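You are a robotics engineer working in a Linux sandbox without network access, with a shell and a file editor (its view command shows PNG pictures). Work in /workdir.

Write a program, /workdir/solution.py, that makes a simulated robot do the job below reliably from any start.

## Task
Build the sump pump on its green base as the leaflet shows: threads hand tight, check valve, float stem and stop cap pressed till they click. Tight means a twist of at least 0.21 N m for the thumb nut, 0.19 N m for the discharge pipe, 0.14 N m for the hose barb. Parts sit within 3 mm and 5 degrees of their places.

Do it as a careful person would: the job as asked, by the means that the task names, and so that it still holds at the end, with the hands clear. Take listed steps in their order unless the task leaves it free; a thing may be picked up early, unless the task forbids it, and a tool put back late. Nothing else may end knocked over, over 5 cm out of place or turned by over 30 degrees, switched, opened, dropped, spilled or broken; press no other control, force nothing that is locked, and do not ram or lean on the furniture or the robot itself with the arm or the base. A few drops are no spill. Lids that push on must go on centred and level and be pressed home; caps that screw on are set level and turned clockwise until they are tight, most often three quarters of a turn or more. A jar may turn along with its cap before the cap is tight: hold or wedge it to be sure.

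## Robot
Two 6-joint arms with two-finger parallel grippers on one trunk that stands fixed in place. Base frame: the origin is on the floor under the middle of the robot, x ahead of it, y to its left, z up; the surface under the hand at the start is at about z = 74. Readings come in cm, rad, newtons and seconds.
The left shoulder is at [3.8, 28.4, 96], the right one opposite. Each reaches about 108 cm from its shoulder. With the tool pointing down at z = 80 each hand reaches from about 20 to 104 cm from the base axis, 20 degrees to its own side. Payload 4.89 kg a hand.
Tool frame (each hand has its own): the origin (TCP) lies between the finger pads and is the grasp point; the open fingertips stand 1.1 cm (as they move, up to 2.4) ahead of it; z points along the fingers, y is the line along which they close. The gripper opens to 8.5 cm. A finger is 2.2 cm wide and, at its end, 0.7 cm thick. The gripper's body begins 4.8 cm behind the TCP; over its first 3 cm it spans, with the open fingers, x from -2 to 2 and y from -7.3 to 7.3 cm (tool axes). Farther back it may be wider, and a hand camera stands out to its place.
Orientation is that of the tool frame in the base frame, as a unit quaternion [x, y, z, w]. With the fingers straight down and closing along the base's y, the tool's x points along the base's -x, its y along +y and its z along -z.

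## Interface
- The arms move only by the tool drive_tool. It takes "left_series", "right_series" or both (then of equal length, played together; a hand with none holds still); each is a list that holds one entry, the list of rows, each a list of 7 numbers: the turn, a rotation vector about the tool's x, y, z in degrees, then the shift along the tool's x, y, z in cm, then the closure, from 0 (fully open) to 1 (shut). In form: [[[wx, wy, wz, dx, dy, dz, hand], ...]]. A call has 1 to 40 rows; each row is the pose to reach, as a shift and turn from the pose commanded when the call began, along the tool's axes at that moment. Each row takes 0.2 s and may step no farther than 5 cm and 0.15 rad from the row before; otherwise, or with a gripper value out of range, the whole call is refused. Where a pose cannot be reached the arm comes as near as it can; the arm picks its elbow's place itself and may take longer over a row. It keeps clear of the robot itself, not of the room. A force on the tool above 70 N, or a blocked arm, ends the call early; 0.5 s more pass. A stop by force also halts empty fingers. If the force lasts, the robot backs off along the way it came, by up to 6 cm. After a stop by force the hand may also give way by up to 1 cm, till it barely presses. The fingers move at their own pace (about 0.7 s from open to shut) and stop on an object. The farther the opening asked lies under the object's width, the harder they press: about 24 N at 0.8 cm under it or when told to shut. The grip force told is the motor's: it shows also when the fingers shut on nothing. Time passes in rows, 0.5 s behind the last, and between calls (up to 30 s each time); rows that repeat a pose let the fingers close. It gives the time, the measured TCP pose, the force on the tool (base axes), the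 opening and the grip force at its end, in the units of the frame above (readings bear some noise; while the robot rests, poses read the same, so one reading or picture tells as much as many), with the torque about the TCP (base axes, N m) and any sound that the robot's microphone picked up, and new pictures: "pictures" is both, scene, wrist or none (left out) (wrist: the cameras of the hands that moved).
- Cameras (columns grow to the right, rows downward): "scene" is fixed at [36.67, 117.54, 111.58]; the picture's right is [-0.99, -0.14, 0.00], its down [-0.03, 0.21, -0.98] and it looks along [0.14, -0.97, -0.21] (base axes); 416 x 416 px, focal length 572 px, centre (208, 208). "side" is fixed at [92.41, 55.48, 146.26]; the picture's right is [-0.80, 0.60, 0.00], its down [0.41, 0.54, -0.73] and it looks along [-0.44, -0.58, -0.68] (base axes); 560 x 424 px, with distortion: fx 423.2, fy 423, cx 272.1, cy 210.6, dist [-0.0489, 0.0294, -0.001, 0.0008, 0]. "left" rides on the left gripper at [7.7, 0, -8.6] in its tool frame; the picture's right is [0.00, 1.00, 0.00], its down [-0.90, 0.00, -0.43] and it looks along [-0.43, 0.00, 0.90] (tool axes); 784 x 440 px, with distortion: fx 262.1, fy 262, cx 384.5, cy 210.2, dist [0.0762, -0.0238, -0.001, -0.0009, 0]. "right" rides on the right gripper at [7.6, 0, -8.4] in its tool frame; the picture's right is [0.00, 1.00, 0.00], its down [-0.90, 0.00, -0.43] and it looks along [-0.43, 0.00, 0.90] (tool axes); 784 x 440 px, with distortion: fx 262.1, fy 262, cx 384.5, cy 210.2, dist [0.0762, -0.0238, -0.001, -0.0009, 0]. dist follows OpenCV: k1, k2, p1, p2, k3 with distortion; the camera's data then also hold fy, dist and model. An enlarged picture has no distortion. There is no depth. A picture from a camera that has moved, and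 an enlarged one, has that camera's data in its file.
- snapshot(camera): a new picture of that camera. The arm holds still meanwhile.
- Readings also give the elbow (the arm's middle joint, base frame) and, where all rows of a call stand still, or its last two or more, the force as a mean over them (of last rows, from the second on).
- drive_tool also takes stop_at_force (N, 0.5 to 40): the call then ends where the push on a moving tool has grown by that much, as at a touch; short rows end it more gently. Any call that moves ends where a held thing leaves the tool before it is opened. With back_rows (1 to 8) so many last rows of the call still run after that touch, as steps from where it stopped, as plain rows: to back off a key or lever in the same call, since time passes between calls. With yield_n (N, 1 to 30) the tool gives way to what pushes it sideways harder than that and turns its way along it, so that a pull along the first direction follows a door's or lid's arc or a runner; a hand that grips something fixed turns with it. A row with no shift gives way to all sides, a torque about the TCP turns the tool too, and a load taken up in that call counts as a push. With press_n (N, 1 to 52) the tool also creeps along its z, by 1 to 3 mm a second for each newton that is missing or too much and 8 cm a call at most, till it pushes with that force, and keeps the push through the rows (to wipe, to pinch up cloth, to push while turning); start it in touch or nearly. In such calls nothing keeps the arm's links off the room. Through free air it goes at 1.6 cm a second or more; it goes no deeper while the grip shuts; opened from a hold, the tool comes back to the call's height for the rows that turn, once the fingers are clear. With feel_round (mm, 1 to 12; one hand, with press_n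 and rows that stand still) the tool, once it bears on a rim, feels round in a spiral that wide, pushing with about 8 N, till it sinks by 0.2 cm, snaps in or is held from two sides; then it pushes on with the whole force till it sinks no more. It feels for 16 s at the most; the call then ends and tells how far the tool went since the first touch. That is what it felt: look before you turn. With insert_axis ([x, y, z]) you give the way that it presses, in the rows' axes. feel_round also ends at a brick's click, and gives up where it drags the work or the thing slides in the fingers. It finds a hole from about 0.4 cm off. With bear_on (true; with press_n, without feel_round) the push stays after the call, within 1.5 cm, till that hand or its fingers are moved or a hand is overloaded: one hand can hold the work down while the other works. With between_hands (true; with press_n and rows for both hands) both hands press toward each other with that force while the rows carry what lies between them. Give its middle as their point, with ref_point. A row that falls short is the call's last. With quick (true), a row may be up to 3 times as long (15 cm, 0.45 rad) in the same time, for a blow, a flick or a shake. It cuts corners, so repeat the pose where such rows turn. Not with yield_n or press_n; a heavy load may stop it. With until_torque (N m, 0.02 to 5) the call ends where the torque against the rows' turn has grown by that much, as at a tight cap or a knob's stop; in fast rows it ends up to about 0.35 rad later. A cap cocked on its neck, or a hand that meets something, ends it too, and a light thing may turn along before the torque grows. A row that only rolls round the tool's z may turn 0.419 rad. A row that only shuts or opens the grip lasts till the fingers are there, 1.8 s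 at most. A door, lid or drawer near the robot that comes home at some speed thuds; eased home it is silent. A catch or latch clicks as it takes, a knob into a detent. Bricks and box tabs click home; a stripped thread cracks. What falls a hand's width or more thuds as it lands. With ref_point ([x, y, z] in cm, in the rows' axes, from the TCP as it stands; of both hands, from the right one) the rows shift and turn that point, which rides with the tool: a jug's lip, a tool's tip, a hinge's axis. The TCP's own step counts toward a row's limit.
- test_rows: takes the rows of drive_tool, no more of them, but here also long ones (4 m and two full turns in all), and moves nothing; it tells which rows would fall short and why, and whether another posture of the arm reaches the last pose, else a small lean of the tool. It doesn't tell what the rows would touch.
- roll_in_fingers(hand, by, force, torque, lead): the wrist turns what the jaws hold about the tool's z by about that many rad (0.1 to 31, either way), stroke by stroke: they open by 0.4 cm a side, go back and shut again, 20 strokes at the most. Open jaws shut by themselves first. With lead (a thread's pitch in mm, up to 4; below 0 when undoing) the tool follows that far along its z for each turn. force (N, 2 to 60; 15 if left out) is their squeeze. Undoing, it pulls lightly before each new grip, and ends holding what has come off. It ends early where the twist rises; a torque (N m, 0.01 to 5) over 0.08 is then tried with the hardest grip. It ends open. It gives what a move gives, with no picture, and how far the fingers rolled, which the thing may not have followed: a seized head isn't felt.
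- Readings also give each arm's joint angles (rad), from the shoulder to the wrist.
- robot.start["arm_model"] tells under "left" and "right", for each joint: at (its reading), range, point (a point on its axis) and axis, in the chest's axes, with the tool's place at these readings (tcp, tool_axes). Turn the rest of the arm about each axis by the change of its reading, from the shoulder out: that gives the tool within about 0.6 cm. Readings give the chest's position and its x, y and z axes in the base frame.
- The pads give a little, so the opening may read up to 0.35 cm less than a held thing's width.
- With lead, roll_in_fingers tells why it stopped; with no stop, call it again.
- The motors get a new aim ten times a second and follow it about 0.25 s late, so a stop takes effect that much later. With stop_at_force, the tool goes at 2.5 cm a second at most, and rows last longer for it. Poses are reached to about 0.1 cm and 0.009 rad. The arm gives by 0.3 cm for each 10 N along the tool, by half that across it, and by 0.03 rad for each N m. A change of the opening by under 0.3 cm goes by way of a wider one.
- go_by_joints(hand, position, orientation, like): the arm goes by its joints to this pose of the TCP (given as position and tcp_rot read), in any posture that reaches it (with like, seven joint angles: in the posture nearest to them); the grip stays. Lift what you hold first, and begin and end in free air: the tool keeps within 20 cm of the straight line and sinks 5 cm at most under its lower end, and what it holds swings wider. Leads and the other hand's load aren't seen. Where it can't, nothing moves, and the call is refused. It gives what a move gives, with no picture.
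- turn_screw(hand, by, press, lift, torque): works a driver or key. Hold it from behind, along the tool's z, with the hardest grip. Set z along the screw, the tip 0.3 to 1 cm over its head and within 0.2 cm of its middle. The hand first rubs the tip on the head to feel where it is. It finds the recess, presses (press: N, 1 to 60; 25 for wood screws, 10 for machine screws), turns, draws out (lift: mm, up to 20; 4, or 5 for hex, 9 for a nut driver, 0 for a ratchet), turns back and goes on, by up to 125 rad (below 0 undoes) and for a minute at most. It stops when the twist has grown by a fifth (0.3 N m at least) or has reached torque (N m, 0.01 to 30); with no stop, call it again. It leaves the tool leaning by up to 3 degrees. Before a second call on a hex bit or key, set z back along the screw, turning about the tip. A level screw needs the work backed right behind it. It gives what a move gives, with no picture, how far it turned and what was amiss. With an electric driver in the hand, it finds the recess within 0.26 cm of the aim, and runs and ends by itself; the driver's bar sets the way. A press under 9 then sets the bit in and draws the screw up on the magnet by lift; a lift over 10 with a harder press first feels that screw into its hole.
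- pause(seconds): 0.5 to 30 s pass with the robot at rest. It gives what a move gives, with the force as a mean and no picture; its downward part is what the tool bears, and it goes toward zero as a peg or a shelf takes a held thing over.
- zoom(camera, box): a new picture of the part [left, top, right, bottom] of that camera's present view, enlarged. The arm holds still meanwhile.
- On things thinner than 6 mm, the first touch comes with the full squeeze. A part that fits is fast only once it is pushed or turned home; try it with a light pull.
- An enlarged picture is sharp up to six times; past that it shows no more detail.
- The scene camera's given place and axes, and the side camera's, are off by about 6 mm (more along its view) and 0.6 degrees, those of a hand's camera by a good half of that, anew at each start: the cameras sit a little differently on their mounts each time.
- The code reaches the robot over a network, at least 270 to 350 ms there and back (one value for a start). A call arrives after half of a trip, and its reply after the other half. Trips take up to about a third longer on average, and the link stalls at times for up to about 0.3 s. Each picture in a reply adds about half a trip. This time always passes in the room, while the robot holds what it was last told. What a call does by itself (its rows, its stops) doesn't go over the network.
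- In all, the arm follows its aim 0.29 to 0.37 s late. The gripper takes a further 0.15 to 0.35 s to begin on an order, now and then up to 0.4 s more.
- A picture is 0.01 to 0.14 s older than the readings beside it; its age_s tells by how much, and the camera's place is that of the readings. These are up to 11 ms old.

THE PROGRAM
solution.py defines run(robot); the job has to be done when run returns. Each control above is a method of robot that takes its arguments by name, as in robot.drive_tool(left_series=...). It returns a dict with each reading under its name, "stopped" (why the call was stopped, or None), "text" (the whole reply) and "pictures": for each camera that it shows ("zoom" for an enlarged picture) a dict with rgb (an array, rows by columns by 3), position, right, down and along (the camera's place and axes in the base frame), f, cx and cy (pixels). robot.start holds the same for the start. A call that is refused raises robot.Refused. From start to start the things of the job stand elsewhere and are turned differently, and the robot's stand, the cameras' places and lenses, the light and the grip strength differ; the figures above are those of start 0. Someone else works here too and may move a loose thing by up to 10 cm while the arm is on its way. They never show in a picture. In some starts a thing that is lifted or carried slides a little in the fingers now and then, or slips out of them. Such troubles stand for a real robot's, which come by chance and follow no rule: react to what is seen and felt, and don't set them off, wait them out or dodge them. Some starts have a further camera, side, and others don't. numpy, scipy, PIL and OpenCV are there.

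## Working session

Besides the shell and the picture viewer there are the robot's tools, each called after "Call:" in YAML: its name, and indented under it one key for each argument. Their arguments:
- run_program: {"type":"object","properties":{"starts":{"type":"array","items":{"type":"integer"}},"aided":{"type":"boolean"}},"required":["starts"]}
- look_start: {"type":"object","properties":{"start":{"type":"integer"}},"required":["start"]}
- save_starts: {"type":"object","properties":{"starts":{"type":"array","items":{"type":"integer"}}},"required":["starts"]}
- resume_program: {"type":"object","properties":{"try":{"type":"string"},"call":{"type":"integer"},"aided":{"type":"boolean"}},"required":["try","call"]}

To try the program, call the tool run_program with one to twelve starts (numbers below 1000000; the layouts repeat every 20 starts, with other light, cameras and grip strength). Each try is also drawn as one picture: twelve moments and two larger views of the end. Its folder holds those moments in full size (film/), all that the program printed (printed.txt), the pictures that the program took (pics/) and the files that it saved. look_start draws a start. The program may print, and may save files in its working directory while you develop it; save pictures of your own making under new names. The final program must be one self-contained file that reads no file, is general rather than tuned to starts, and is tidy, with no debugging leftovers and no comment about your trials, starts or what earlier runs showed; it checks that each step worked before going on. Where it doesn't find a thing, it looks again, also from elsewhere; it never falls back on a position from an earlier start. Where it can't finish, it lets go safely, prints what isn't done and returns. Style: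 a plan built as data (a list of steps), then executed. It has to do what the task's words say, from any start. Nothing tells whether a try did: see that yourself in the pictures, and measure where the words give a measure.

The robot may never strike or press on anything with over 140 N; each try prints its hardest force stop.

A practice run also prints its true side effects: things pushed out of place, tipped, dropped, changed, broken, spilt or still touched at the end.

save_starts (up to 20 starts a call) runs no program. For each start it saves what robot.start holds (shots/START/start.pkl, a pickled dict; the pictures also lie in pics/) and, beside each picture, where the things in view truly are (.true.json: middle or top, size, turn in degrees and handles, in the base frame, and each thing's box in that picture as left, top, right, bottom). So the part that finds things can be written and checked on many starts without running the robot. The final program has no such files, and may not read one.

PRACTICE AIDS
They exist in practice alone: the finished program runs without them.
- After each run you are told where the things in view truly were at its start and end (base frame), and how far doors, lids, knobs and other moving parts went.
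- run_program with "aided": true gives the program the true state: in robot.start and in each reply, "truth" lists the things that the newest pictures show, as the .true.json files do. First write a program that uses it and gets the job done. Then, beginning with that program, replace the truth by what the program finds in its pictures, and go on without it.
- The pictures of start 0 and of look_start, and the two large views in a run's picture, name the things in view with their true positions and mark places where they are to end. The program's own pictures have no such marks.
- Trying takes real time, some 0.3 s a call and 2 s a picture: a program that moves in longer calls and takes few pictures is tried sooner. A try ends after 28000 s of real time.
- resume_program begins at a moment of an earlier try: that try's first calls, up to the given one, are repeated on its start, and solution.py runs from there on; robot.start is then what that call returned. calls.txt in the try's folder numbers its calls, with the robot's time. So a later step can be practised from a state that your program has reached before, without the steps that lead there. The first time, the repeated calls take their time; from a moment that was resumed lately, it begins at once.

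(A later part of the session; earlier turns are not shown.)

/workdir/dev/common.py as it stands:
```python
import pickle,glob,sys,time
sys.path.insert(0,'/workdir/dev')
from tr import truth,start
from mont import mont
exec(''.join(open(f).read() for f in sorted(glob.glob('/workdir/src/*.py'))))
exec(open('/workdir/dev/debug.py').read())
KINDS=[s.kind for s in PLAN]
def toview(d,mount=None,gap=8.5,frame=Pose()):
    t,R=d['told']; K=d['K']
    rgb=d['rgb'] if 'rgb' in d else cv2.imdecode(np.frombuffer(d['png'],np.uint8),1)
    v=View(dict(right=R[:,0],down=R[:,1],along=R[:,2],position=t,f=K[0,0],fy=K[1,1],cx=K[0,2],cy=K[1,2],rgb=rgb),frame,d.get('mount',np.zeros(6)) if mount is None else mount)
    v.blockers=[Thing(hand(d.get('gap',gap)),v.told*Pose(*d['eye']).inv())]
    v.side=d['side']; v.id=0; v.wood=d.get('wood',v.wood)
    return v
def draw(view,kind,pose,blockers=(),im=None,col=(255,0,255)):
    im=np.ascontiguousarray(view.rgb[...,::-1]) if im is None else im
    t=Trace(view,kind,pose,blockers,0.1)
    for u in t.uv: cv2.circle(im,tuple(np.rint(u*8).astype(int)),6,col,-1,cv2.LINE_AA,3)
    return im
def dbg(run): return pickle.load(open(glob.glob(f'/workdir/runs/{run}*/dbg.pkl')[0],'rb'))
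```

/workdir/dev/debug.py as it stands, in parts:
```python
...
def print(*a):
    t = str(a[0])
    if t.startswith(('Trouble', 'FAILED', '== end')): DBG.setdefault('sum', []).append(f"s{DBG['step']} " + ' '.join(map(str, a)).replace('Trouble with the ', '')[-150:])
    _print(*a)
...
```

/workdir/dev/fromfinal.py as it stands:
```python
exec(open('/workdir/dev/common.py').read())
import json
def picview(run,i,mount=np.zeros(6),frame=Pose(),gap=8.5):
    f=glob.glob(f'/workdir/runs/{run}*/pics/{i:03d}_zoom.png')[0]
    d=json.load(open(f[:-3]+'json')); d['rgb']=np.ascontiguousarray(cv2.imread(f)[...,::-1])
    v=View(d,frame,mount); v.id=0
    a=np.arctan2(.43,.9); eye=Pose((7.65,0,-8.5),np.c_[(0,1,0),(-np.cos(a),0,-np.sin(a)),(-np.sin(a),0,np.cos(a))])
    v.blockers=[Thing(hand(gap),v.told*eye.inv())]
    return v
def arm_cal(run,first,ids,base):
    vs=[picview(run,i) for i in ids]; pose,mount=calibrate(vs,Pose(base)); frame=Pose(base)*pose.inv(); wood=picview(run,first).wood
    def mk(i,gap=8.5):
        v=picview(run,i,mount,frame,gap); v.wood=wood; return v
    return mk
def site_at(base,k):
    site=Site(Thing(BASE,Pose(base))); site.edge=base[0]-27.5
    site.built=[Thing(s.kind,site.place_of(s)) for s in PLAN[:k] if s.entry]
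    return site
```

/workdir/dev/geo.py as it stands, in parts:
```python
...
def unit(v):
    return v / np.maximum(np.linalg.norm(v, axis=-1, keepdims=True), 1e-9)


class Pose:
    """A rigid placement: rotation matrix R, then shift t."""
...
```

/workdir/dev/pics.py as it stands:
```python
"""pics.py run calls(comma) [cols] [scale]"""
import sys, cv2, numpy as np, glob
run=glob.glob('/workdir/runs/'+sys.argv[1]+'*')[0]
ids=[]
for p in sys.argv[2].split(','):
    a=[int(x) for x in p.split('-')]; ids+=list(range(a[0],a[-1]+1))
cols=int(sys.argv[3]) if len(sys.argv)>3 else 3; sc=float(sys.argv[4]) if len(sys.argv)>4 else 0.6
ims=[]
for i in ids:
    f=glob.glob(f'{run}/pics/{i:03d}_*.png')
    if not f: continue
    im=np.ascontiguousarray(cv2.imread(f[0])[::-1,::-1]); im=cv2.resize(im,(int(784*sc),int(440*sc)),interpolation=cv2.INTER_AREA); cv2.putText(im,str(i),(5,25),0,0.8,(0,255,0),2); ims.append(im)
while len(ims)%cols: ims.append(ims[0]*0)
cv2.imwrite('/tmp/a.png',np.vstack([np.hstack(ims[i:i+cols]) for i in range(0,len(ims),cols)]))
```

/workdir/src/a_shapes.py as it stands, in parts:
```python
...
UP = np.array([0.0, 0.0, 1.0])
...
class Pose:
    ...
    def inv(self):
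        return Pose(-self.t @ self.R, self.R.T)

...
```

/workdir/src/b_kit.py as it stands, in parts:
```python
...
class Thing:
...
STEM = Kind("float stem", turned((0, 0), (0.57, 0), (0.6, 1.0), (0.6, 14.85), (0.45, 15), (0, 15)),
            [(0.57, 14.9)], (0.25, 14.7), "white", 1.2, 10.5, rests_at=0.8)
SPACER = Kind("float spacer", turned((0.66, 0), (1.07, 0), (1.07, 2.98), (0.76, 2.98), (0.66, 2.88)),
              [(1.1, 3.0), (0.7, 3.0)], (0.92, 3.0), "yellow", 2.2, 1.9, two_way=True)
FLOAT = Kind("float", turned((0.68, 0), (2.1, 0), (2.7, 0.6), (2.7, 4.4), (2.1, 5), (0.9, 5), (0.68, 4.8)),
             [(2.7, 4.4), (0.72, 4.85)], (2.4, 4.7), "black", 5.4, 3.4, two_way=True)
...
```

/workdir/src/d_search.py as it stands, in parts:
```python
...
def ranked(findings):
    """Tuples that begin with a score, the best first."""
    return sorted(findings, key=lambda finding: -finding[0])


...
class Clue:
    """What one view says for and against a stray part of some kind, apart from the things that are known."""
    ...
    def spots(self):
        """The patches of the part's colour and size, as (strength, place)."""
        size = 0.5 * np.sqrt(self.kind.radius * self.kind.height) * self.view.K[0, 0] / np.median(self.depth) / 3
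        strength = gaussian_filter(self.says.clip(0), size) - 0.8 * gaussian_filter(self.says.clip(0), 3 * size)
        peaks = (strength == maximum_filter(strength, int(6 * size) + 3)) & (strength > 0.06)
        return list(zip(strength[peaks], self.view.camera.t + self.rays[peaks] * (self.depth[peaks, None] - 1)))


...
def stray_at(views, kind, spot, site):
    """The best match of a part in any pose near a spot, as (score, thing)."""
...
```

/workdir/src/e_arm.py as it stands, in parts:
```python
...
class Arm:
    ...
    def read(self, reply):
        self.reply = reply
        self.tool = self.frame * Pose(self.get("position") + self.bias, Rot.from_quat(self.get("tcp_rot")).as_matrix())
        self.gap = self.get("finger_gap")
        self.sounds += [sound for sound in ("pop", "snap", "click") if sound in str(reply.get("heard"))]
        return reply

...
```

Call:
run_program:
  starts: [78,82,83,84,85,86,87,88,89,90,91,92]

```text
start 78: the program ran to its end; ended at 1496 s after 630 calls; force stops 0; side effects: none; picture: runs/030_start78/film.png
truly, at the start (base frame, cm): thrust bush middle [64.4, 21.3, 74.4], turned 112.0 degrees; impeller middle [55.3, 20.4, 78.2], turned -97.0 degrees; inlet plate middle [69.1, 30.9, 75.3], turned -85.0 degrees; intake screen middle [53.2, 30.7, 75.4], turned -177.0 degrees; seal plate middle [82.8, 29.3, 75.4], turned -74.0 degrees; shaft seal middle [60.5, 8.4, 74.6], turned -3.0 degrees; pump motor middle [52.8, -8.2, 79.0], turned 178.0 degrees; pump yoke middle [51.3, 7.3, 74.5], turned 1.0 degrees; float spacer middle [89.3, 7.9, 75.5], turned 30.0 degrees; float middle [59.4, -27.1, 76.5], turned 151.0 degrees; thumb nut middle [57.7, 1.5, 74.7], turned 0.0 degrees; thumb nut middle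 [83.4, 14.4, 74.7], turned -96.0 degrees; discharge pipe middle [73.5, -12.3, 78.2], turned 171.0 degrees; check valve middle [52.9, -16.8, 77.0], turned -101.0 degrees; hose barb middle [73.1, -22.0, 76.5], turned -36.0 degrees; float stem middle [85.0, -13.6, 82.3], turned -68.0 degrees
truly, at the end (base frame, cm): thrust bush middle [72.4, 5.5, 75.8], turned 101.0 degrees; impeller middle [72.5, 5.5, 80.4], turned -112.0 degrees; inlet plate middle [72.5, 5.5, 78.8], turned -116.0 degrees; intake screen middle [72.4, 5.5, 80.2], turned 138.0 degrees; seal plate middle [72.4, 5.5, 82.3], turned -103.0 degrees; shaft seal middle [72.5, 5.5, 82.9], turned 17.0 degrees; pump motor middle [72.5, 5.4, 87.3], turned -92.0 degrees; pump yoke middle [72.4, 5.5, 90.3], turned 90.0 degrees; float spacer middle [89.3, 7.9, 75.5], turned 30.0 degrees; float middle [59.4, -27.1, 76.5], turned 151.0 degrees; thumb nut middle [66.5, 5.5, 91.5], turned 21.0 degrees; thumb nut middle [78.5, 5.5, 91.5], turned 100.0 degrees; discharge pipe middle [72.5, -4.3, 81.7], turned -174.0 degrees; check valve middle [72.5, -4.3, 86.9], turned -88.0 degrees; hose barb middle [72.5, -4.3, 91.2], turned -19.0 degrees; float stem middle [70.2, -7.7, 81.5], turned -66.0 degrees
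Trouble with the thrust bush: the thrust bush slipped out of the fingers
Trouble with the float stem: the float stem slipped out of the fingers
Trouble with the float stem: the fingers met something on their way down
Trouble with the float stem: the fingers met something on their way down
Trouble with the float stem: the fingers met something on their way down
Trouble with the float stem: the fingers met something on their way down
Trouble with the float stem: the fingers met something on their way down
Trouble with the float stem: the fingers met something on their way down
Trouble with the float stem: the fingers met something on their way down
Trouble with the float stem: the fingers met something on their way down
Trouble with the float stem: the fingers met something on their way down
Not done: click the float stem, set the float spacer, set the float, click the stop cap

start 82: the program ran to its end; ended at 1207 s after 508 calls; force stops 0; side effects: none; picture: runs/030_start82/film.png
truly, at the start (base frame, cm): thrust bush middle [34.7, 7.9, 74.4], turned -111.0 degrees; impeller middle [36.8, 20.5, 78.2], turned -92.0 degrees; inlet plate middle [51.0, 30.7, 75.3], turned -92.0 degrees; intake screen middle [38.0, 30.4, 75.4], turned -93.0 degrees; seal plate middle [66.4, 33.7, 75.4], turned 149.0 degrees; shaft seal middle [51.0, -22.9, 74.6], turned -80.0 degrees; pump motor middle [35.5, -9.2, 79.0], turned 89.0 degrees; pump yoke middle [43.4, 4.9, 74.5], turned -13.0 degrees; float spacer middle [44.5, -14.4, 75.5], turned 64.0 degrees; float middle [41.9, -22.7, 76.5], turned 35.0 degrees; thumb nut middle [60.4, -14.3, 74.7], turned -28.0 degrees; thumb nut middle [69.6, 12.6, 74.7], turned 22.0 degrees; discharge pipe middle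 [72.6, -15.3, 78.2], turned 178.0 degrees; check valve middle [53.1, -12.4, 77.0], turned -65.0 degrees; hose barb middle [46.0, -8.0, 76.5], turned 8.0 degrees; float stem middle [65.1, -22.7, 82.3], turned -94.0 degrees
truly, at the end (base frame, cm): thrust bush middle [57.4, 5.5, 75.8], turned -126.0 degrees; impeller middle [57.4, 5.5, 80.4], turned -107.0 degrees; inlet plate middle [57.5, 5.5, 78.8], turned -122.0 degrees; intake screen middle [57.4, 5.5, 80.2], turned -48.0 degrees; seal plate middle [57.4, 5.5, 82.3], turned 145.0 degrees; shaft seal middle [57.4, 5.5, 82.9], turned -72.0 degrees; pump motor middle [57.4, 5.6, 87.3], turned -90.0 degrees; pump yoke middle [57.5, 5.5, 90.3], turned -90.0 degrees; float spacer middle [57.5, 15.3, 78.9], turned 87.0 degrees; float middle [57.4, 15.3, 82.9], turned 66.0 degrees; thumb nut middle [63.5, 5.5, 91.5], turned -51.0 degrees; thumb nut middle [51.5, 5.5, 91.5], turned 95.0 degrees; discharge pipe middle [57.5, -4.3, 81.7], turned -167.0 degrees; check valve middle [57.5, -4.3, 86.9], turned -37.0 degrees; hose barb middle [57.5, -4.3, 91.2], turned 6.0 degrees; float stem middle [57.5, 15.3, 82.9], turned -63.0 degrees
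The pump is built.

start 83: the program ran to its end; ended at 1237 s after 547 calls; force stops 0; side effects: none; picture: runs/030_start83/film.png
truly, at the start (base frame, cm): thrust bush middle [51.4, -6.4, 74.4], turned 83.0 degrees; impeller middle [42.1, 4.8, 78.2], turned 60.0 degrees; inlet plate middle [55.6, 11.7, 75.3], turned -89.0 degrees; intake screen middle [42.8, 17.6, 75.4], turned -93.0 degrees; seal plate middle [69.9, 12.5, 75.4], turned -87.0 degrees; shaft seal middle [49.0, -12.9, 74.6], turned -30.0 degrees; pump motor middle [43.0, -25.5, 79.0], turned 15.0 degrees; pump yoke middle [43.2, -11.2, 74.5], turned 1.0 degrees; float spacer middle [72.9, -15.9, 75.5], turned -72.0 degrees; float middle [46.2, -38.0, 76.5], turned -177.0 degrees; thumb nut middle [77.1, -7.2, 74.7], turned -177.0 degrees; thumb nut middle [37.6, -37.6, 74.7], turned -117.0 degrees; discharge pipe middle [52.1, -31.0, 78.2], turned -178.0 degrees; check valve middle [59.4, -30.9, 77.0], turned -36.0 degrees; hose barb middle [67.3, -26.7, 76.5], turned 119.0 degrees; float stem middle [79.7, -33.6, 82.3], turned -106.0 degrees
truly, at the end (base frame, cm): thrust bush middle [62.5, -9.5, 75.8], turned 113.0 degrees; impeller middle [62.5, -9.5, 80.4], turned 45.0 degrees; inlet plate middle [62.5, -9.5, 78.8], turned -104.0 degrees; intake screen middle [62.5, -9.4, 80.2], turned -156.0 degrees; seal plate middle [62.5, -9.4, 82.3], turned -123.0 degrees; shaft seal middle [62.5, -9.4, 82.9], turned -7.0 degrees; pump motor middle [62.5, -9.5, 87.3], turned -88.0 degrees; pump yoke middle [62.5, -9.5, 90.3], turned -90.0 degrees; float spacer middle [62.5, 0.3, 78.9], turned -65.0 degrees; float middle [62.5, 0.3, 82.9], turned -144.0 degrees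; thumb nut middle [56.5, -9.5, 91.5], turned -62.0 degrees; thumb nut middle [68.5, -9.5, 91.5], turned -169.0 degrees; discharge pipe middle [62.5, -19.3, 81.7], turned -177.0 degrees; check valve middle [62.5, -19.3, 86.9], turned -22.0 degrees; hose barb middle [62.5, -19.3, 91.2], turned 134.0 degrees; float stem middle [62.5, 0.3, 82.9], turned -76.0 degrees
The pump is built.

start 84: the program ran to its end; ended at 1333 s after 567 calls; force stops 0; side effects: none; picture: runs/030_start84/film.png
truly, at the start (base frame, cm): thrust bush middle [49.7, 11.3, 74.4], turned -108.0 degrees; impeller middle [42.1, 19.3, 78.2], turned -97.0 degrees; inlet plate middle [58.7, 31.5, 75.3], turned -89.0 degrees; intake screen middle [45.1, 31.9, 75.4], turned -97.0 degrees; seal plate middle [72.5, 31.5, 75.4], turned 171.0 degrees; shaft seal middle [75.3, -5.3, 74.6], turned 179.0 degrees; pump motor middle [42.4, -8.5, 79.0], turned 88.0 degrees; pump yoke middle [42.0, 5.5, 74.5], turned 0.0 degrees; float spacer middle [63.2, -11.4, 75.5], turned 74.0 degrees; float middle [43.5, -27.1, 76.5], turned 163.0 degrees; thumb nut middle [49.8, 4.4, 74.7], turned -31.0 degrees; thumb nut middle [40.7, -19.1, 74.7], turned 93.0 degrees; discharge pipe middle [75.0, 15.5, 78.2], turned 27.0 degrees; check valve middle [56.1, -16.9, 77.0], turned -139.0 degrees; hose barb middle [68.9, -14.6, 76.5], turned 41.0 degrees; float stem middle [77.8, -22.1, 82.3], turned -101.0 degrees
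truly, at the end (base frame, cm): thrust bush middle [62.5, 5.5, 75.8], turned -109.0 degrees; impeller middle [62.5, 5.5, 80.4], turned -112.0 degrees; inlet plate middle [62.4, 5.5, 78.8], turned -119.0 degrees; intake screen middle [62.4, 5.5, 80.2], turned -157.0 degrees; seal plate middle [62.4, 5.6, 82.3], turned 142.0 degrees; shaft seal middle [62.4, 5.5, 82.9], turned 179.0 degrees; pump motor middle [62.4, 5.5, 87.3], turned -93.0 degrees; pump yoke middle [62.6, 5.6, 90.3], turned 90.0 degrees; float spacer middle [62.5, 15.3, 78.9], turned 90.0 degrees; float middle [62.6, 15.3, 82.9], turned -165.0 degrees; thumb nut middle [56.5, 5.5, 91.5], turned -31.0 degrees; thumb nut middle [68.5, 5.5, 91.5], turned -157.0 degrees; discharge pipe middle [62.5, -4.3, 81.7], turned -2.0 degrees; check valve middle [62.5, -4.3, 86.9], turned -124.0 degrees; hose barb middle [62.5, -4.3, 91.2], turned 55.0 degrees; float stem middle [62.5, 15.3, 82.9], turned -70.0 degrees
Trouble with the intake screen: the intake screen slipped out of the fingers
The pump is built.

start 85: the program ran to its end; ended at 1227 s after 542 calls; force stops 0; side effects: none; picture: runs/030_start85/film.png
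truly, at the start (base frame, cm): thrust bush middle [53.2, 21.0, 74.4], turned -164.0 degrees; impeller middle [37.5, 16.5, 78.2], turned 98.0 degrees; inlet plate middle [56.1, 32.0, 75.3], turned -104.0 degrees; intake screen middle [36.5, 31.9, 75.4], turned -90.0 degrees; seal plate middle [71.2, 27.7, 75.4], turned -90.0 degrees; shaft seal middle [69.4, -0.4, 74.6], turned -126.0 degrees; pump motor middle [37.1, -13.4, 79.0], turned 83.0 degrees; pump yoke middle [38.5, 1.7, 74.5], turned -23.0 degrees; float spacer middle [67.2, -13.0, 75.5], turned 10.0 degrees; float middle [36.1, -27.3, 76.5], turned 149.0 degrees; thumb nut middle [47.2, 6.0, 74.7], turned 102.0 degrees; thumb nut middle [69.0, -7.8, 74.7], turned -21.0 degrees; discharge pipe middle [51.0, -22.2, 78.2], turned -105.0 degrees; check valve middle [55.5, -14.6, 77.0], turned -91.0 degrees; hose barb middle [47.8, -11.1, 76.5], turned -159.0 degrees; float stem middle [63.8, -22.1, 82.3], turned -88.0 degrees
truly, at the end (base frame, cm): thrust bush middle [57.5, 5.5, 75.8], turned -179.0 degrees; impeller middle [57.5, 5.5, 80.4], turned 82.0 degrees; inlet plate middle [57.5, 5.5, 78.8], turned -134.0 degrees; intake screen middle [57.5, 5.5, 80.2], turned -30.0 degrees; seal plate middle [57.5, 5.6, 82.3], turned -123.0 degrees; shaft seal middle [57.5, 5.5, 82.9], turned -177.0 degrees; pump motor middle [57.5, 5.6, 87.3], turned -88.0 degrees; pump yoke middle [57.5, 5.6, 90.3], turned -90.0 degrees; float spacer middle [57.5, 15.3, 78.9], turned 52.0 degrees; float middle [57.6, 15.3, 82.9], turned 179.0 degrees; thumb nut middle [51.5, 5.5, 91.5], turned 134.0 degrees; thumb nut middle [63.5, 5.5, 91.5], turned 133.0 degrees; discharge pipe middle [57.5, -4.3, 81.7], turned -179.0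 degrees; check valve middle [57.5, -4.3, 86.9], turned -46.0 degrees; hose barb middle [57.5, -4.3, 91.2], turned -145.0 degrees; float stem middle [57.5, 15.3, 82.9], turned -58.0 degrees
The pump is built.

start 86: the program ran to its end; ended at 1293 s after 559 calls; force stops 0; side effects: none; picture: runs/030_start86/film.png
truly, at the start (base frame, cm): thrust bush middle [69.4, -14.7, 74.4], turned -129.0 degrees; impeller middle [38.0, 8.8, 78.2], turned -172.0 degrees; inlet plate middle [53.1, 22.0, 75.3], turned -107.0 degrees; intake screen middle [39.2, 22.7, 75.4], turned -86.0 degrees; seal plate middle [67.7, 16.4, 75.4], turned -85.0 degrees; shaft seal middle [47.2, 11.1, 74.6], turned 106.0 degrees; pump motor middle [37.4, -18.2, 79.0], turned 90.0 degrees; pump yoke middle [35.1, -4.4, 74.5], turned -1.0 degrees; float spacer middle [63.5, -19.4, 75.5], turned 160.0 degrees; float middle [39.1, -29.0, 76.5], turned -80.0 degrees; thumb nut middle [48.9, -22.7, 74.7], turned -50.0 degrees; thumb nut middle [42.8, -5.1, 74.7], turned 50.0 degrees; discharge pipe middle [85.4, -28.3, 78.2], turned 71.0 degrees; check valve middle [50.6, -31.7, 77.0], turned -58.0 degrees; hose barb middle [56.8, -20.6, 76.5], turned -47.0 degrees; float stem middle [62.7, -32.5, 82.3], turned -88.0 degrees
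truly, at the end (base frame, cm): thrust bush middle [57.5, -4.6, 75.8], turned -114.0 degrees; impeller middle [57.5, -4.5, 80.4], turned 173.0 degrees; inlet plate middle [57.5, -4.5, 78.8], turned -137.0 degrees; intake screen middle [57.5, -4.5, 80.2], turned -145.0 degrees; seal plate middle [57.5, -4.5, 82.3], turned -115.0 degrees; shaft seal middle [57.5, -4.5, 82.9], turned 95.0 degrees; pump motor middle [57.5, -4.5, 87.3], turned -90.0 degrees; pump yoke middle [57.4, -4.4, 90.3], turned -90.0 degrees; float spacer middle [57.5, 5.3, 78.9], turned -130.0 degrees; float middle [57.6, 5.3, 82.9], turned -49.0 degrees; thumb nut middle [63.5, -4.5, 91.5], turned 167.0 degrees; thumb nut middle [51.5, -4.5, 91.6], turned 175.0 degrees; discharge pipe middle [57.5, -14.3, 81.7], turned 90.0 degrees; check valve middle [57.5, -14.3, 86.9], turned -29.0 degrees; hose barb middle [57.5, -14.3, 91.2], turned -34.0 degrees; float stem middle [57.5, 5.3, 82.9], turned -43.0 degrees
Trouble with the stop cap: the stop cap was not where it had been
The pump is built.

start 87: the program ran to its end; ended at 1403 s after 618 calls; force stops 0; side effects: none; picture: runs/030_start87/film.png
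truly, at the start (base frame, cm): thrust bush middle [56.4, 25.7, 74.4], turned -110.0 degrees; impeller middle [46.5, 24.7, 78.2], turned -109.0 degrees; inlet plate middle [56.3, 37.5, 75.3], turned -86.0 degrees; intake screen middle [42.7, 36.9, 75.4], turned -91.0 degrees; seal plate middle [72.2, 39.9, 75.4], turned -156.0 degrees; shaft seal middle [48.6, 6.2, 74.6], turned -49.0 degrees; pump motor middle [37.9, -5.0, 79.0], turned -121.0 degrees; pump yoke middle [42.0, 10.5, 74.5], turned 0.0 degrees; float spacer middle [63.1, -18.2, 75.5], turned -164.0 degrees; float middle [41.9, -16.8, 76.5], turned 26.0 degrees; thumb nut middle [76.6, 18.2, 74.7], turned -110.0 degrees; thumb nut middle [47.5, -1.1, 74.7], turned 65.0 degrees; discharge pipe middle [56.8, -11.6, 78.2], turned 83.0 degrees; check valve middle [76.4, -2.5, 77.0], turned 75.0 degrees; hose barb middle [63.3, -8.6, 76.5], turned -32.0 degrees; float stem middle [75.1, -15.6, 82.3], turned -63.0 degrees
truly, at the end (base frame, cm): thrust bush middle [62.5, 10.5, 75.8], turned -122.0 degrees; impeller middle [62.5, 10.5, 80.4], turned -124.0 degrees; inlet plate middle [62.4, 10.5, 78.8], turned -117.0 degrees; intake screen middle [62.4, 10.5, 80.2], turned -147.0 degrees; seal plate middle [62.4, 10.5, 82.3], turned -154.0 degrees; shaft seal middle [62.4, 10.5, 82.9], turned -64.0 degrees; pump motor middle [62.4, 10.6, 87.3], turned -91.0 degrees; pump yoke middle [62.5, 10.6, 90.3], turned 90.0 degrees; float spacer middle [62.5, 20.3, 78.9], turned -141.0 degrees; float middle [62.5, 20.2, 82.9], turned 56.0 degrees; thumb nut middle [68.5, 10.5, 91.5], turned 68.0 degrees; thumb nut middle [56.5, 10.5, 91.5], turned 81.0 degrees; discharge pipe middle [62.5, 0.7, 81.7], turned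 87.0 degrees; check valve middle [62.5, 0.7, 86.9], turned 168.0 degrees; hose barb middle [62.5, 0.7, 91.2], turned -18.0 degrees; float stem middle [62.5, 20.3, 82.9], turned -32.0 degrees
Trouble with the seal plate: the fingers did not shut on the seal plate
Trouble with the seal plate: the seal plate was not where it had been
Trouble with the check valve: the check valve slipped out of the fingers
The pump is built.

start 88: the program ran to its end; ended at 1602 s after 718 calls; force stops 0; side effects: none; picture: runs/030_start88/film.png
truly, at the start (base frame, cm): thrust bush middle [49.5, 17.9, 74.4], turned -174.0 degrees; impeller middle [38.1, 16.4, 78.2], turned -89.0 degrees; inlet plate middle [51.9, 26.8, 75.3], turned 93.0 degrees; intake screen middle [39.5, 27.0, 75.4], turned -90.0 degrees; seal plate middle [66.1, 25.6, 75.4], turned 34.0 degrees; shaft seal middle [31.8, 12.0, 74.6], turned 105.0 degrees; pump motor middle [35.0, -17.6, 79.0], turned 139.0 degrees; pump yoke middle [38.0, 3.8, 74.5], turned 3.0 degrees; float spacer middle [68.4, -2.3, 75.5], turned 64.0 degrees; float middle [45.7, -18.2, 76.5], turned 9.0 degrees; thumb nut middle [45.0, -8.6, 74.7], turned -109.0 degrees; thumb nut middle [45.9, -2.3, 74.7], turned -89.0 degrees; discharge pipe middle [55.2, -19.4, 78.2], turned -174.0 degrees; check valve middle [47.9, -28.1, 77.0], turned -1.0 degrees; hose barb middle [69.5, 6.7, 76.5], turned -80.0 degrees; float stem middle [62.7, -18.6, 82.3], turned -84.0 degrees
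truly, at the end (base frame, cm): thrust bush middle [57.5, 0.4, 75.8], turned -179.0 degrees; impeller middle [57.5, 0.5, 80.4], turned -105.0 degrees; inlet plate middle [57.5, 0.5, 78.8], turned 62.0 degrees; intake screen middle [57.5, 0.5, 80.2], turned -127.0 degrees; seal plate middle [57.5, 0.5, 82.3], turned 1.0 degrees; shaft seal middle [57.5, 0.5, 82.9], turned 106.0 degrees; pump motor middle [57.5, 0.6, 87.3], turned -89.0 degrees; pump yoke middle [57.5, 0.5, 90.3], turned -90.0 degrees; float spacer middle [57.5, 10.3, 78.9], turned 38.0 degrees; float middle [57.6, 10.2, 82.9], turned 41.0 degrees; thumb nut middle [51.5, 0.5, 91.5], turned -98.0 degrees; thumb nut middle [63.5, 0.5, 91.5], turned 179.0 degrees; discharge pipe middle [57.5, -9.3, 81.7], turned -165.0 degrees; check valve middle [57.5, -9.3, 86.9], turned 27.0 degrees; hose barb middle [57.5, -9.3, 91.2], turned -89.0 degrees; float stem middle [57.5, 10.3, 82.9], turned -55.0 degrees
Trouble with the intake screen: the intake screen slipped out of the fingers
Trouble with the shaft seal: something else was taken for the shaft seal
The pump is built.

start 89: the program ran to its end; ended at 1242 s after 528 calls; force stops 0; side effects: none; picture: runs/030_start89/film.png
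truly, at the start (base frame, cm): thrust bush middle [46.3, 10.4, 74.4], turned -133.0 degrees; impeller middle [38.3, 13.8, 78.2], turned -98.0 degrees; inlet plate middle [53.2, 26.9, 75.3], turned -82.0 degrees; intake screen middle [39.8, 26.7, 75.4], turned -110.0 degrees; seal plate middle [65.9, 21.6, 75.4], turned -90.0 degrees; shaft seal middle [31.4, 4.5, 74.6], turned -66.0 degrees; pump motor middle [40.1, -15.0, 79.0], turned -12.0 degrees; pump yoke middle [38.0, 0.3, 74.5], turned 3.0 degrees; float spacer middle [54.0, -14.6, 75.5], turned 83.0 degrees; float middle [33.1, -33.0, 76.5], turned -71.0 degrees; thumb nut middle [49.2, -26.4, 74.7], turned -57.0 degrees; thumb nut middle [70.7, 7.0, 74.7], turned 87.0 degrees; discharge pipe middle [40.6, -26.5, 78.2], turned 18.0 degrees; check valve middle [71.9, -20.6, 77.0], turned 160.0 degrees; hose barb middle [49.1, -15.9, 76.5], turned 170.0 degrees; float stem middle [58.2, -21.3, 82.3], turned -86.0 degrees
truly, at the end (base frame, cm): thrust bush middle [57.5, 0.5, 75.8], turned -133.0 degrees; impeller middle [57.5, 0.5, 80.4], turned -113.0 degrees; inlet plate middle [57.4, 0.5, 78.8], turned -112.0 degrees; intake screen middle [57.5, 0.5, 80.2], turned -156.0 degrees; seal plate middle [57.5, 0.5, 82.3], turned -123.0 degrees; shaft seal middle [57.5, 0.5, 82.9], turned -92.0 degrees; pump motor middle [57.5, 0.5, 87.3], turned -92.0 degrees; pump yoke middle [57.6, 0.6, 90.3], turned -90.0 degrees; float spacer middle [57.5, 10.3, 78.9], turned -149.0 degrees; float middle [57.6, 10.3, 82.9], turned -25.0 degrees; thumb nut middle [63.5, 0.5, 91.5], turned 129.0 degrees; thumb nut middle [51.5, 0.5, 91.5], turned 148.0 degrees; discharge pipe middle [57.5, -9.3, 81.7], turned 33.0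 degrees; check valve middle [57.5, -9.3, 86.9], turned 175.0 degrees; hose barb middle [57.5, -9.3, 91.2], turned -176.0 degrees; float stem middle [57.5, 10.3, 82.9], turned -57.0 degrees
The pump is built.

start 90: the program ran to its end; ended at 1182 s after 531 calls; force stops 0; side effects: none; picture: runs/030_start90/film.png
truly, at the start (base frame, cm): thrust bush middle [58.4, 16.4, 74.4], turned 60.0 degrees; impeller middle [45.7, 14.8, 78.2], turned 176.0 degrees; inlet plate middle [57.0, 27.0, 75.3], turned -96.0 degrees; intake screen middle [44.0, 27.1, 75.4], turned -96.0 degrees; seal plate middle [72.7, 22.3, 75.4], turned -99.0 degrees; shaft seal middle [69.6, -15.8, 74.6], turned 142.0 degrees; pump motor middle [48.9, -12.8, 79.0], turned -91.0 degrees; pump yoke middle [39.9, 0.6, 74.5], turned -4.0 degrees; float spacer middle [60.9, -19.8, 75.5], turned 38.0 degrees; float middle [45.0, -26.1, 76.5], turned 20.0 degrees; thumb nut middle [49.7, 3.7, 74.7], turned -121.0 degrees; thumb nut middle [75.6, -15.5, 74.7], turned 168.0 degrees; discharge pipe middle [58.7, -30.1, 78.2], turned -159.0 degrees; check valve middle [75.1, -5.2, 77.0], turned -161.0 degrees; hose barb middle [49.4, -3.6, 76.5], turned -16.0 degrees; float stem middle [70.8, -26.8, 82.3], turned -90.0 degrees
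truly, at the end (base frame, cm): thrust bush middle [62.5, 0.5, 75.8], turned 60.0 degrees; impeller middle [62.5, 0.5, 80.4], turned 162.0 degrees; inlet plate middle [62.5, 0.5, 78.8], turned -126.0 degrees; intake screen middle [62.5, 0.6, 80.2], turned -155.0 degrees; seal plate middle [62.4, 0.6, 82.3], turned -129.0 degrees; shaft seal middle [62.5, 0.5, 82.9], turned 171.0 degrees; pump motor middle [62.5, 0.5, 87.3], turned -90.0 degrees; pump yoke middle [62.6, 0.6, 90.3], turned -90.0 degrees; float spacer middle [62.5, 10.3, 78.9], turned 71.0 degrees; float middle [62.5, 10.2, 82.9], turned 50.0 degrees; thumb nut middle [56.5, 0.5, 91.5], turned -16.0 degrees; thumb nut middle [68.5, 0.5, 91.5], turned -52.0 degrees; discharge pipe middle [62.5, -9.3, 81.7], turned -129.0 degrees; check valve middle [62.5, -9.3, 86.9], turned -162.0 degrees; hose barb middle [62.5, -9.3, 91.2], turned -31.0 degrees; float stem middle [62.5, 10.3, 82.9], turned -60.0 degrees
The pump is built.

start 91: the program ran to its end; ended at 1275 s after 555 calls; force stops 0; side effects: none; picture: runs/030_start91/film.png
truly, at the start (base frame, cm): thrust bush middle [71.8, 1.5, 74.4], turned -67.0 degrees; impeller middle [36.5, 14.5, 78.2], turned -97.0 degrees; inlet plate middle [52.8, 27.1, 75.3], turned -97.0 degrees; intake screen middle [38.1, 27.0, 75.4], turned -74.0 degrees; seal plate middle [66.7, 21.1, 75.4], turned 175.0 degrees; shaft seal middle [46.5, 13.8, 74.6], turned 80.0 degrees; pump motor middle [36.2, -14.4, 79.0], turned -93.0 degrees; pump yoke middle [37.8, 1.0, 74.5], turned 3.0 degrees; float spacer middle [46.1, -27.4, 75.5], turned -165.0 degrees; float middle [34.0, -24.5, 76.5], turned -177.0 degrees; thumb nut middle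 [44.8, -12.6, 74.7], turned 153.0 degrees; thumb nut middle [50.4, -18.4, 74.7], turned -73.0 degrees; discharge pipe middle [53.2, -32.2, 78.2], turned -67.0 degrees; check valve middle [57.6, -21.2, 77.0], turned 163.0 degrees; hose barb middle [69.8, -6.0, 76.5], turned 82.0 degrees; float stem middle [72.0, -19.8, 82.3], turned -86.0 degrees
truly, at the end (base frame, cm): thrust bush middle [57.5, 0.4, 75.8], turned -62.0 degrees; impeller middle [57.5, 0.4, 80.4], turned -112.0 degrees; inlet plate middle [57.4, 0.5, 78.8], turned -127.0 degrees; intake screen middle [57.5, 0.4, 80.2], turned -80.0 degrees; seal plate middle [57.5, 0.4, 82.3], turned 145.0 degrees; shaft seal middle [57.5, 0.4, 82.9], turned 62.0 degrees; pump motor middle [57.4, 0.4, 87.3], turned -92.0 degrees; pump yoke middle [57.5, 0.5, 90.3], turned -90.0 degrees; float spacer middle [57.5, 10.3, 78.9], turned -120.0 degrees; float middle [57.6, 10.2, 82.9], turned -147.0 degrees; thumb nut middle [51.5, 0.5, 91.5], turned -170.0 degrees; thumb nut middle [63.5, 0.4, 91.5], turned -143.0 degrees; discharge pipe middle [57.5, -9.3, 81.7], turned -37.0 degrees; check valve middle [57.5, -9.3, 86.9], turned 177.0 degrees; hose barb middle [57.5, -9.3, 91.2], turned 88.0 degrees; float stem middle [57.5, 10.3, 82.9], turned -57.0 degrees
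Trouble with the intake screen: the intake screen slipped out of the fingers
Trouble with the hose barb: the hose barb slipped out of the fingers
The pump is built.

start 92: the program ran to its end; ended at 1239 s after 523 calls; force stops 0; side effects: none; picture: runs/030_start92/film.png
truly, at the start (base frame, cm): thrust bush middle [60.9, 16.5, 74.4], turned -60.0 degrees; impeller middle [45.4, 16.3, 78.2], turned 86.0 degrees; inlet plate middle [61.4, 26.2, 75.3], turned -98.0 degrees; intake screen middle [48.0, 26.5, 75.4], turned -87.0 degrees; seal plate middle [76.6, 29.9, 75.4], turned 60.0 degrees; shaft seal middle [52.2, 13.8, 74.6], turned 167.0 degrees; pump motor middle [52.1, -17.4, 79.0], turned -29.0 degrees; pump yoke middle [45.8, 1.2, 74.5], turned 8.0 degrees; float spacer middle [80.0, -8.5, 75.5], turned -147.0 degrees; float middle [53.0, -28.0, 76.5], turned 3.0 degrees; thumb nut middle [53.5, 6.7, 74.7], turned 135.0 degrees; thumb nut middle [54.0, -3.0, 74.7], turned -81.0 degrees; discharge pipe middle [70.0, -23.2, 78.2], turned -117.0 degrees; check valve middle [63.0, -22.5, 77.0], turned -173.0 degrees; hose barb middle [43.1, -30.8, 76.5], turned 14.0 degrees; float stem middle [78.6, -23.2, 82.3], turned -67.0 degrees
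truly, at the end (base frame, cm): thrust bush middle [67.5, 0.5, 75.8], turned -30.0 degrees; impeller middle [67.5, 0.5, 80.4], turned 72.0 degrees; inlet plate middle [67.5, 0.6, 78.8], turned -128.0 degrees; intake screen middle [67.5, 0.5, 80.2], turned -143.0 degrees; seal plate middle [67.5, 0.5, 82.3], turned 45.0 degrees; shaft seal middle [67.5, 0.5, 82.9], turned 163.0 degrees; pump motor middle [67.5, 0.5, 87.3], turned -91.0 degrees; pump yoke middle [67.5, 0.5, 90.3], turned -90.0 degrees; float spacer middle [67.5, 10.3, 78.9], turned -169.0 degrees; float middle [67.5, 10.4, 82.9], turned 35.0 degrees; thumb nut middle [73.5, 0.5, 91.5], turned 65.0 degrees; thumb nut middle [61.5, 0.5, 91.5], turned -66.0 degrees; discharge pipe middle [67.5, -9.3, 81.7], turned -117.0 degrees; check valve middle [67.5, -9.3, 86.9], turned -159.0 degrees; hose barb middle [67.5, -9.3, 91.2], turned 43.0 degrees; float stem middle [67.5, 10.3, 82.9], turned -37.0 degrees
Trouble with the intake screen: the intake screen was not where it had been
The pump is built.
```

```bash
cd /workdir && cp solution.py dev/solution_030.py && ls runs/030_start78/pics | grep png | sort -n | awk -F_ '$1>470{printf "%s ",$1}'; python3 dev/pics.py 030_start78 495-550 4 0.5
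```

```text
474 500 502 507 512 514 516 518 520 522 524 526 529 531 533 536 538 541 543 545 547 551 553 555 558 560 562 565 567 569 572 574 580 582 584 586 588 594 596 598 600 603 608 610 612 614 616 621 623 625 627 629 636 638 640 642 644 649 651 653 655 657 663 665 667 669 671 676 678 680 682 684 
```

View /tmp/a.png

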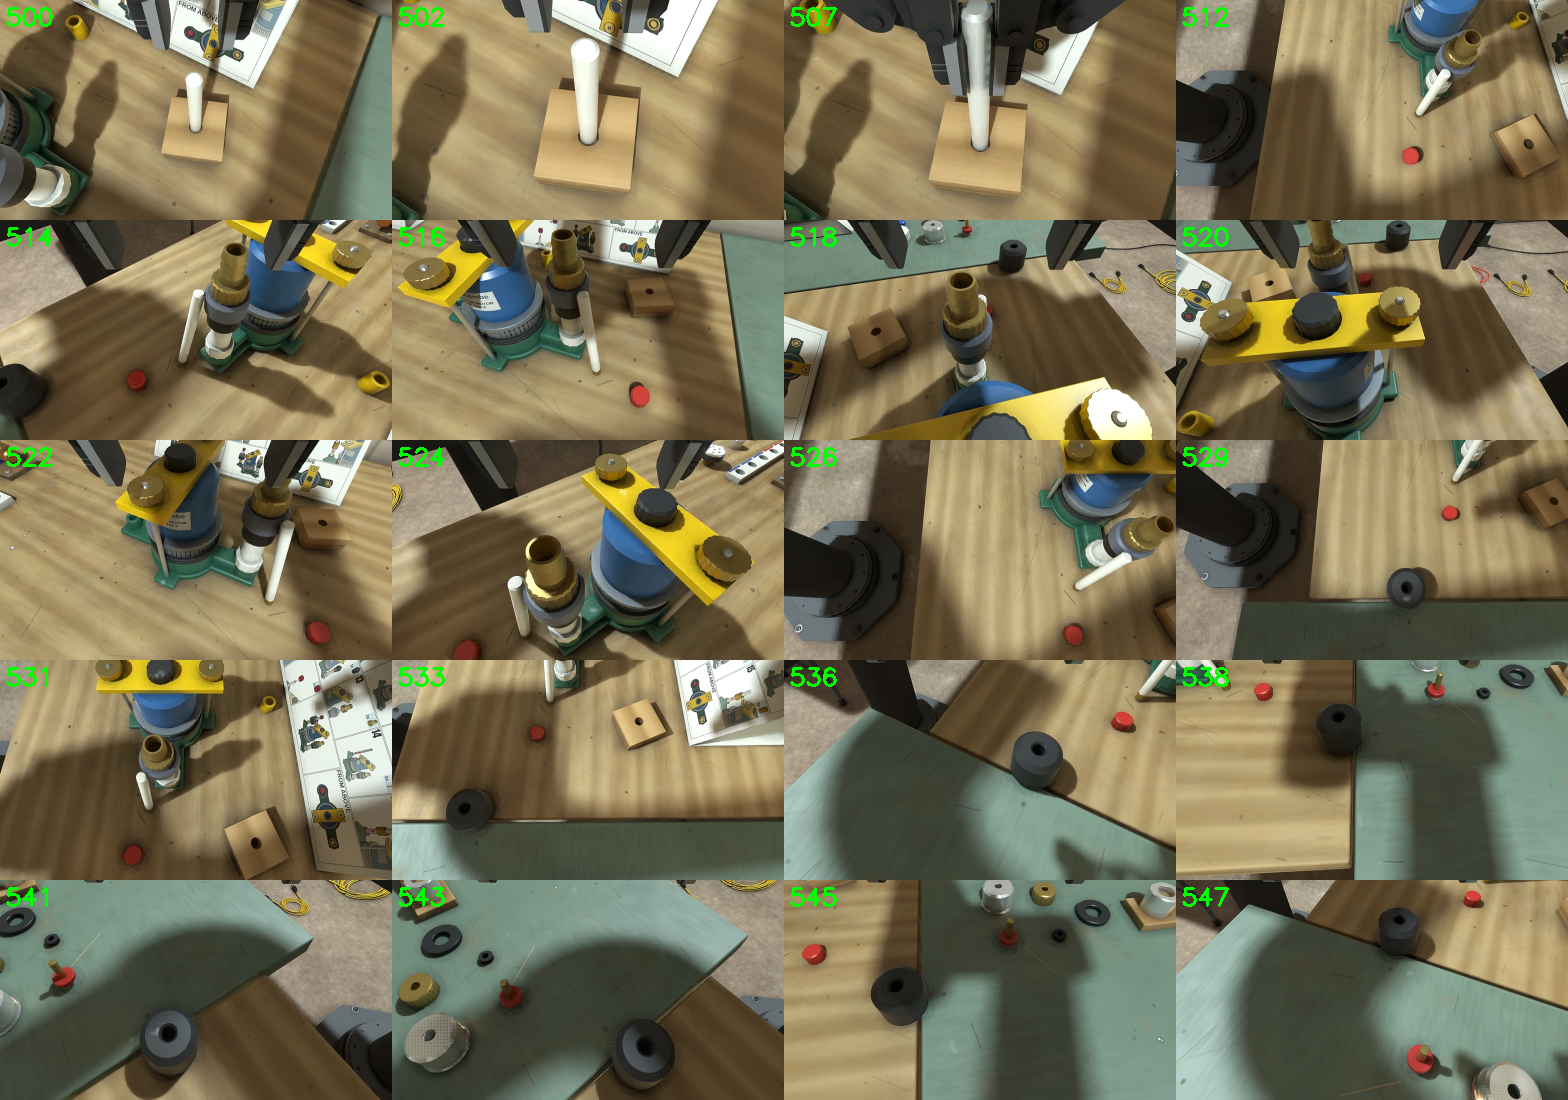

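```bash
cd /workdir && python3 dev/pics.py 030_start78 551-574,586,588,600,603,614,616,627,629,682,684 4 0.45
```

```text
(no output)
```

View /tmp/a.png

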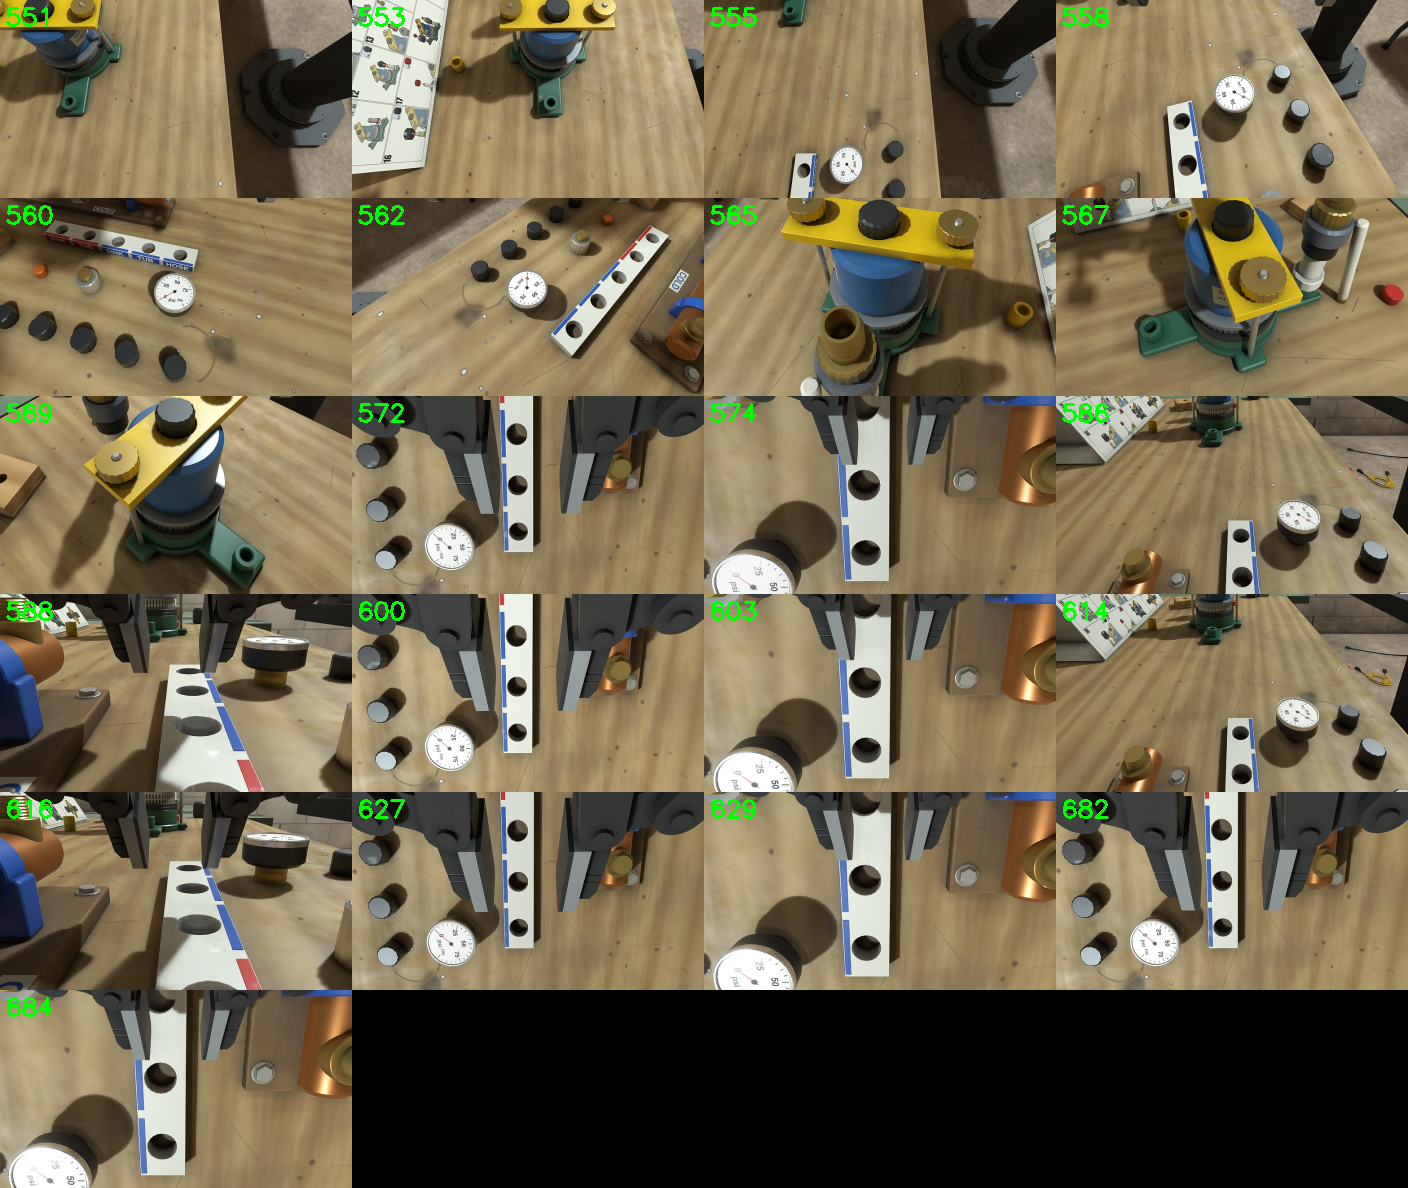

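```bash
cd /workdir && export OMP_NUM_THREADS=1 OPENBLAS_NUM_THREADS=1 && mkdir -p dev/keep/030_start78/pics dev/keep/029_start78/pics; ls runs/030_start78/pics | grep png | sort -n | sed -n 5,18p | tr '\n' ' '; cat > /tmp/t2.py <<'EOF'
exec(open('/workdir/dev/fromfinal.py').read())
if 'v' not in sys.argv: note=lambda *a:print(*a) if a[0]=="tip" else None
base=(72.5,5.5,74.0); run='030_start78'
ids=sorted(int(f.split('/')[-1].split('_')[0]) for f in glob.glob(f'/workdir/runs/{run}/pics/*zoom.png'))
L=arm_cal(run,ids[0],ids[1:5],base); R=arm_cal(run,ids[7],ids[8:12],base)
site=site_at(base,16)
site.loose=[Thing(FLOAT,Pose((59.4,-27.1,74))),Thing(SPACER,Pose((89.3,7.9,74)))]
def spot_of(vs):
    A=[];b=[]
    for v in vs:
        d=unit(np.array([*v.size/2,1])@np.linalg.inv(v.K).T@v.camera.R.T); M=np.eye(3)-np.outer(d,d); A.append(M); b.append(M@v.camera.t)
    return np.linalg.lstsq(np.vstack(A),np.concatenate(b),rcond=None)[0]
for i in (512,526,529,531): print(i,[(round(float(s),2),p.round(1)) for s,p in ranked(Clue(R(i),STEM,site).spots())[:4]])
for name,vs in dict(a=[R(i) for i in (514,516,518)],b=[R(i) for i in (520,522,524)],strip=[L(i) for i in (558,560,562)]).items():
    spot=spot_of(vs); s,p=stray_at(vs,STEM,spot,site); print(name,spot,s,p.pose.t,p.pose(UP*15),np.degrees(p.pose.tilt))
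EOF
python3 /tmp/t2.py v | awk '/stray/{if($2>0.3)print; next}{print}'
```

```text
004_zoom.png 006_zoom.png 009_zoom.png 011_zoom.png 014_zoom.png 018_zoom.png 020_zoom.png 024_zoom.png 027_zoom.png 029_zoom.png 032_zoom.png 034_zoom.png 038_zoom.png 040_zoom.png 512 [(0.66, array([95.5, -3.5, 74.8])), (0.5, array([95.1, 13. , 74.7])), (0.22, array([70.5, -7.7, 75. ]))]
526 [(0.31, array([71.9, -7.7, 74.9]))]
529 [(0.38, array([ 53.3, -29.9,  75. ])), (0.25, array([ 68. , -36.2,  74.9])), (0.25, array([ 72.8, -36.3,  74.9])), (0.14, array([70.5, -7.8, 74.9]))]
531 [(0.43, array([108.4,  17.9,  74.7])), (0.43, array([95.7, -3.4, 74.9])), (0.42, array([101.1,  -7.3,  74.9])), (0.42, array([95.7,  7.6, 74.9]))]
    stray 0.32 -0.17 95.03 True True
    tip -0.9 -0.4
    stray 0.39 -0.14 88.05 True False
    stray 0.31 -0.18 90.0 True True
a [70.81 -7.01 82.71] 0.1477182602569085 [73.69 -5.35 74.6 ] [65.68  7.34 74.6 ] 89.99999999999999
    stray 0.4 -0.02 0.0 True True
    stray 0.33 -0.06 90.0 True True
    stray 0.32 0.06 67.22 True True
    stray 0.4 -0.02 0.0 True True
    stray 0.41 -0.02 0.0 True True
b [68.14  1.66 82.68] 0.26145216664924287 [69.29  7.82 75.48] [69.29  7.82 90.48] 0.0
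    stray 0.31 0.46 102.55 True True
    stray 0.33 0.43 90.0 True True
    stray 0.34 0.43 152.42 True True
    stray 0.34 0.4 22.31 True False
    stray 0.31 0.33 33.36 True True
    stray 0.31 0.27 127.6 True True
    stray 0.36 0.4 151.54 True True
    tip 25.2 23.8
    stray 0.35 0.46 150.41 True True
strip [59.85 42.44 75.58] 0.3510902174141096 [54.43 40.84 90.24] [61.11 44.04 77.2 ] 150.4124311602959
```

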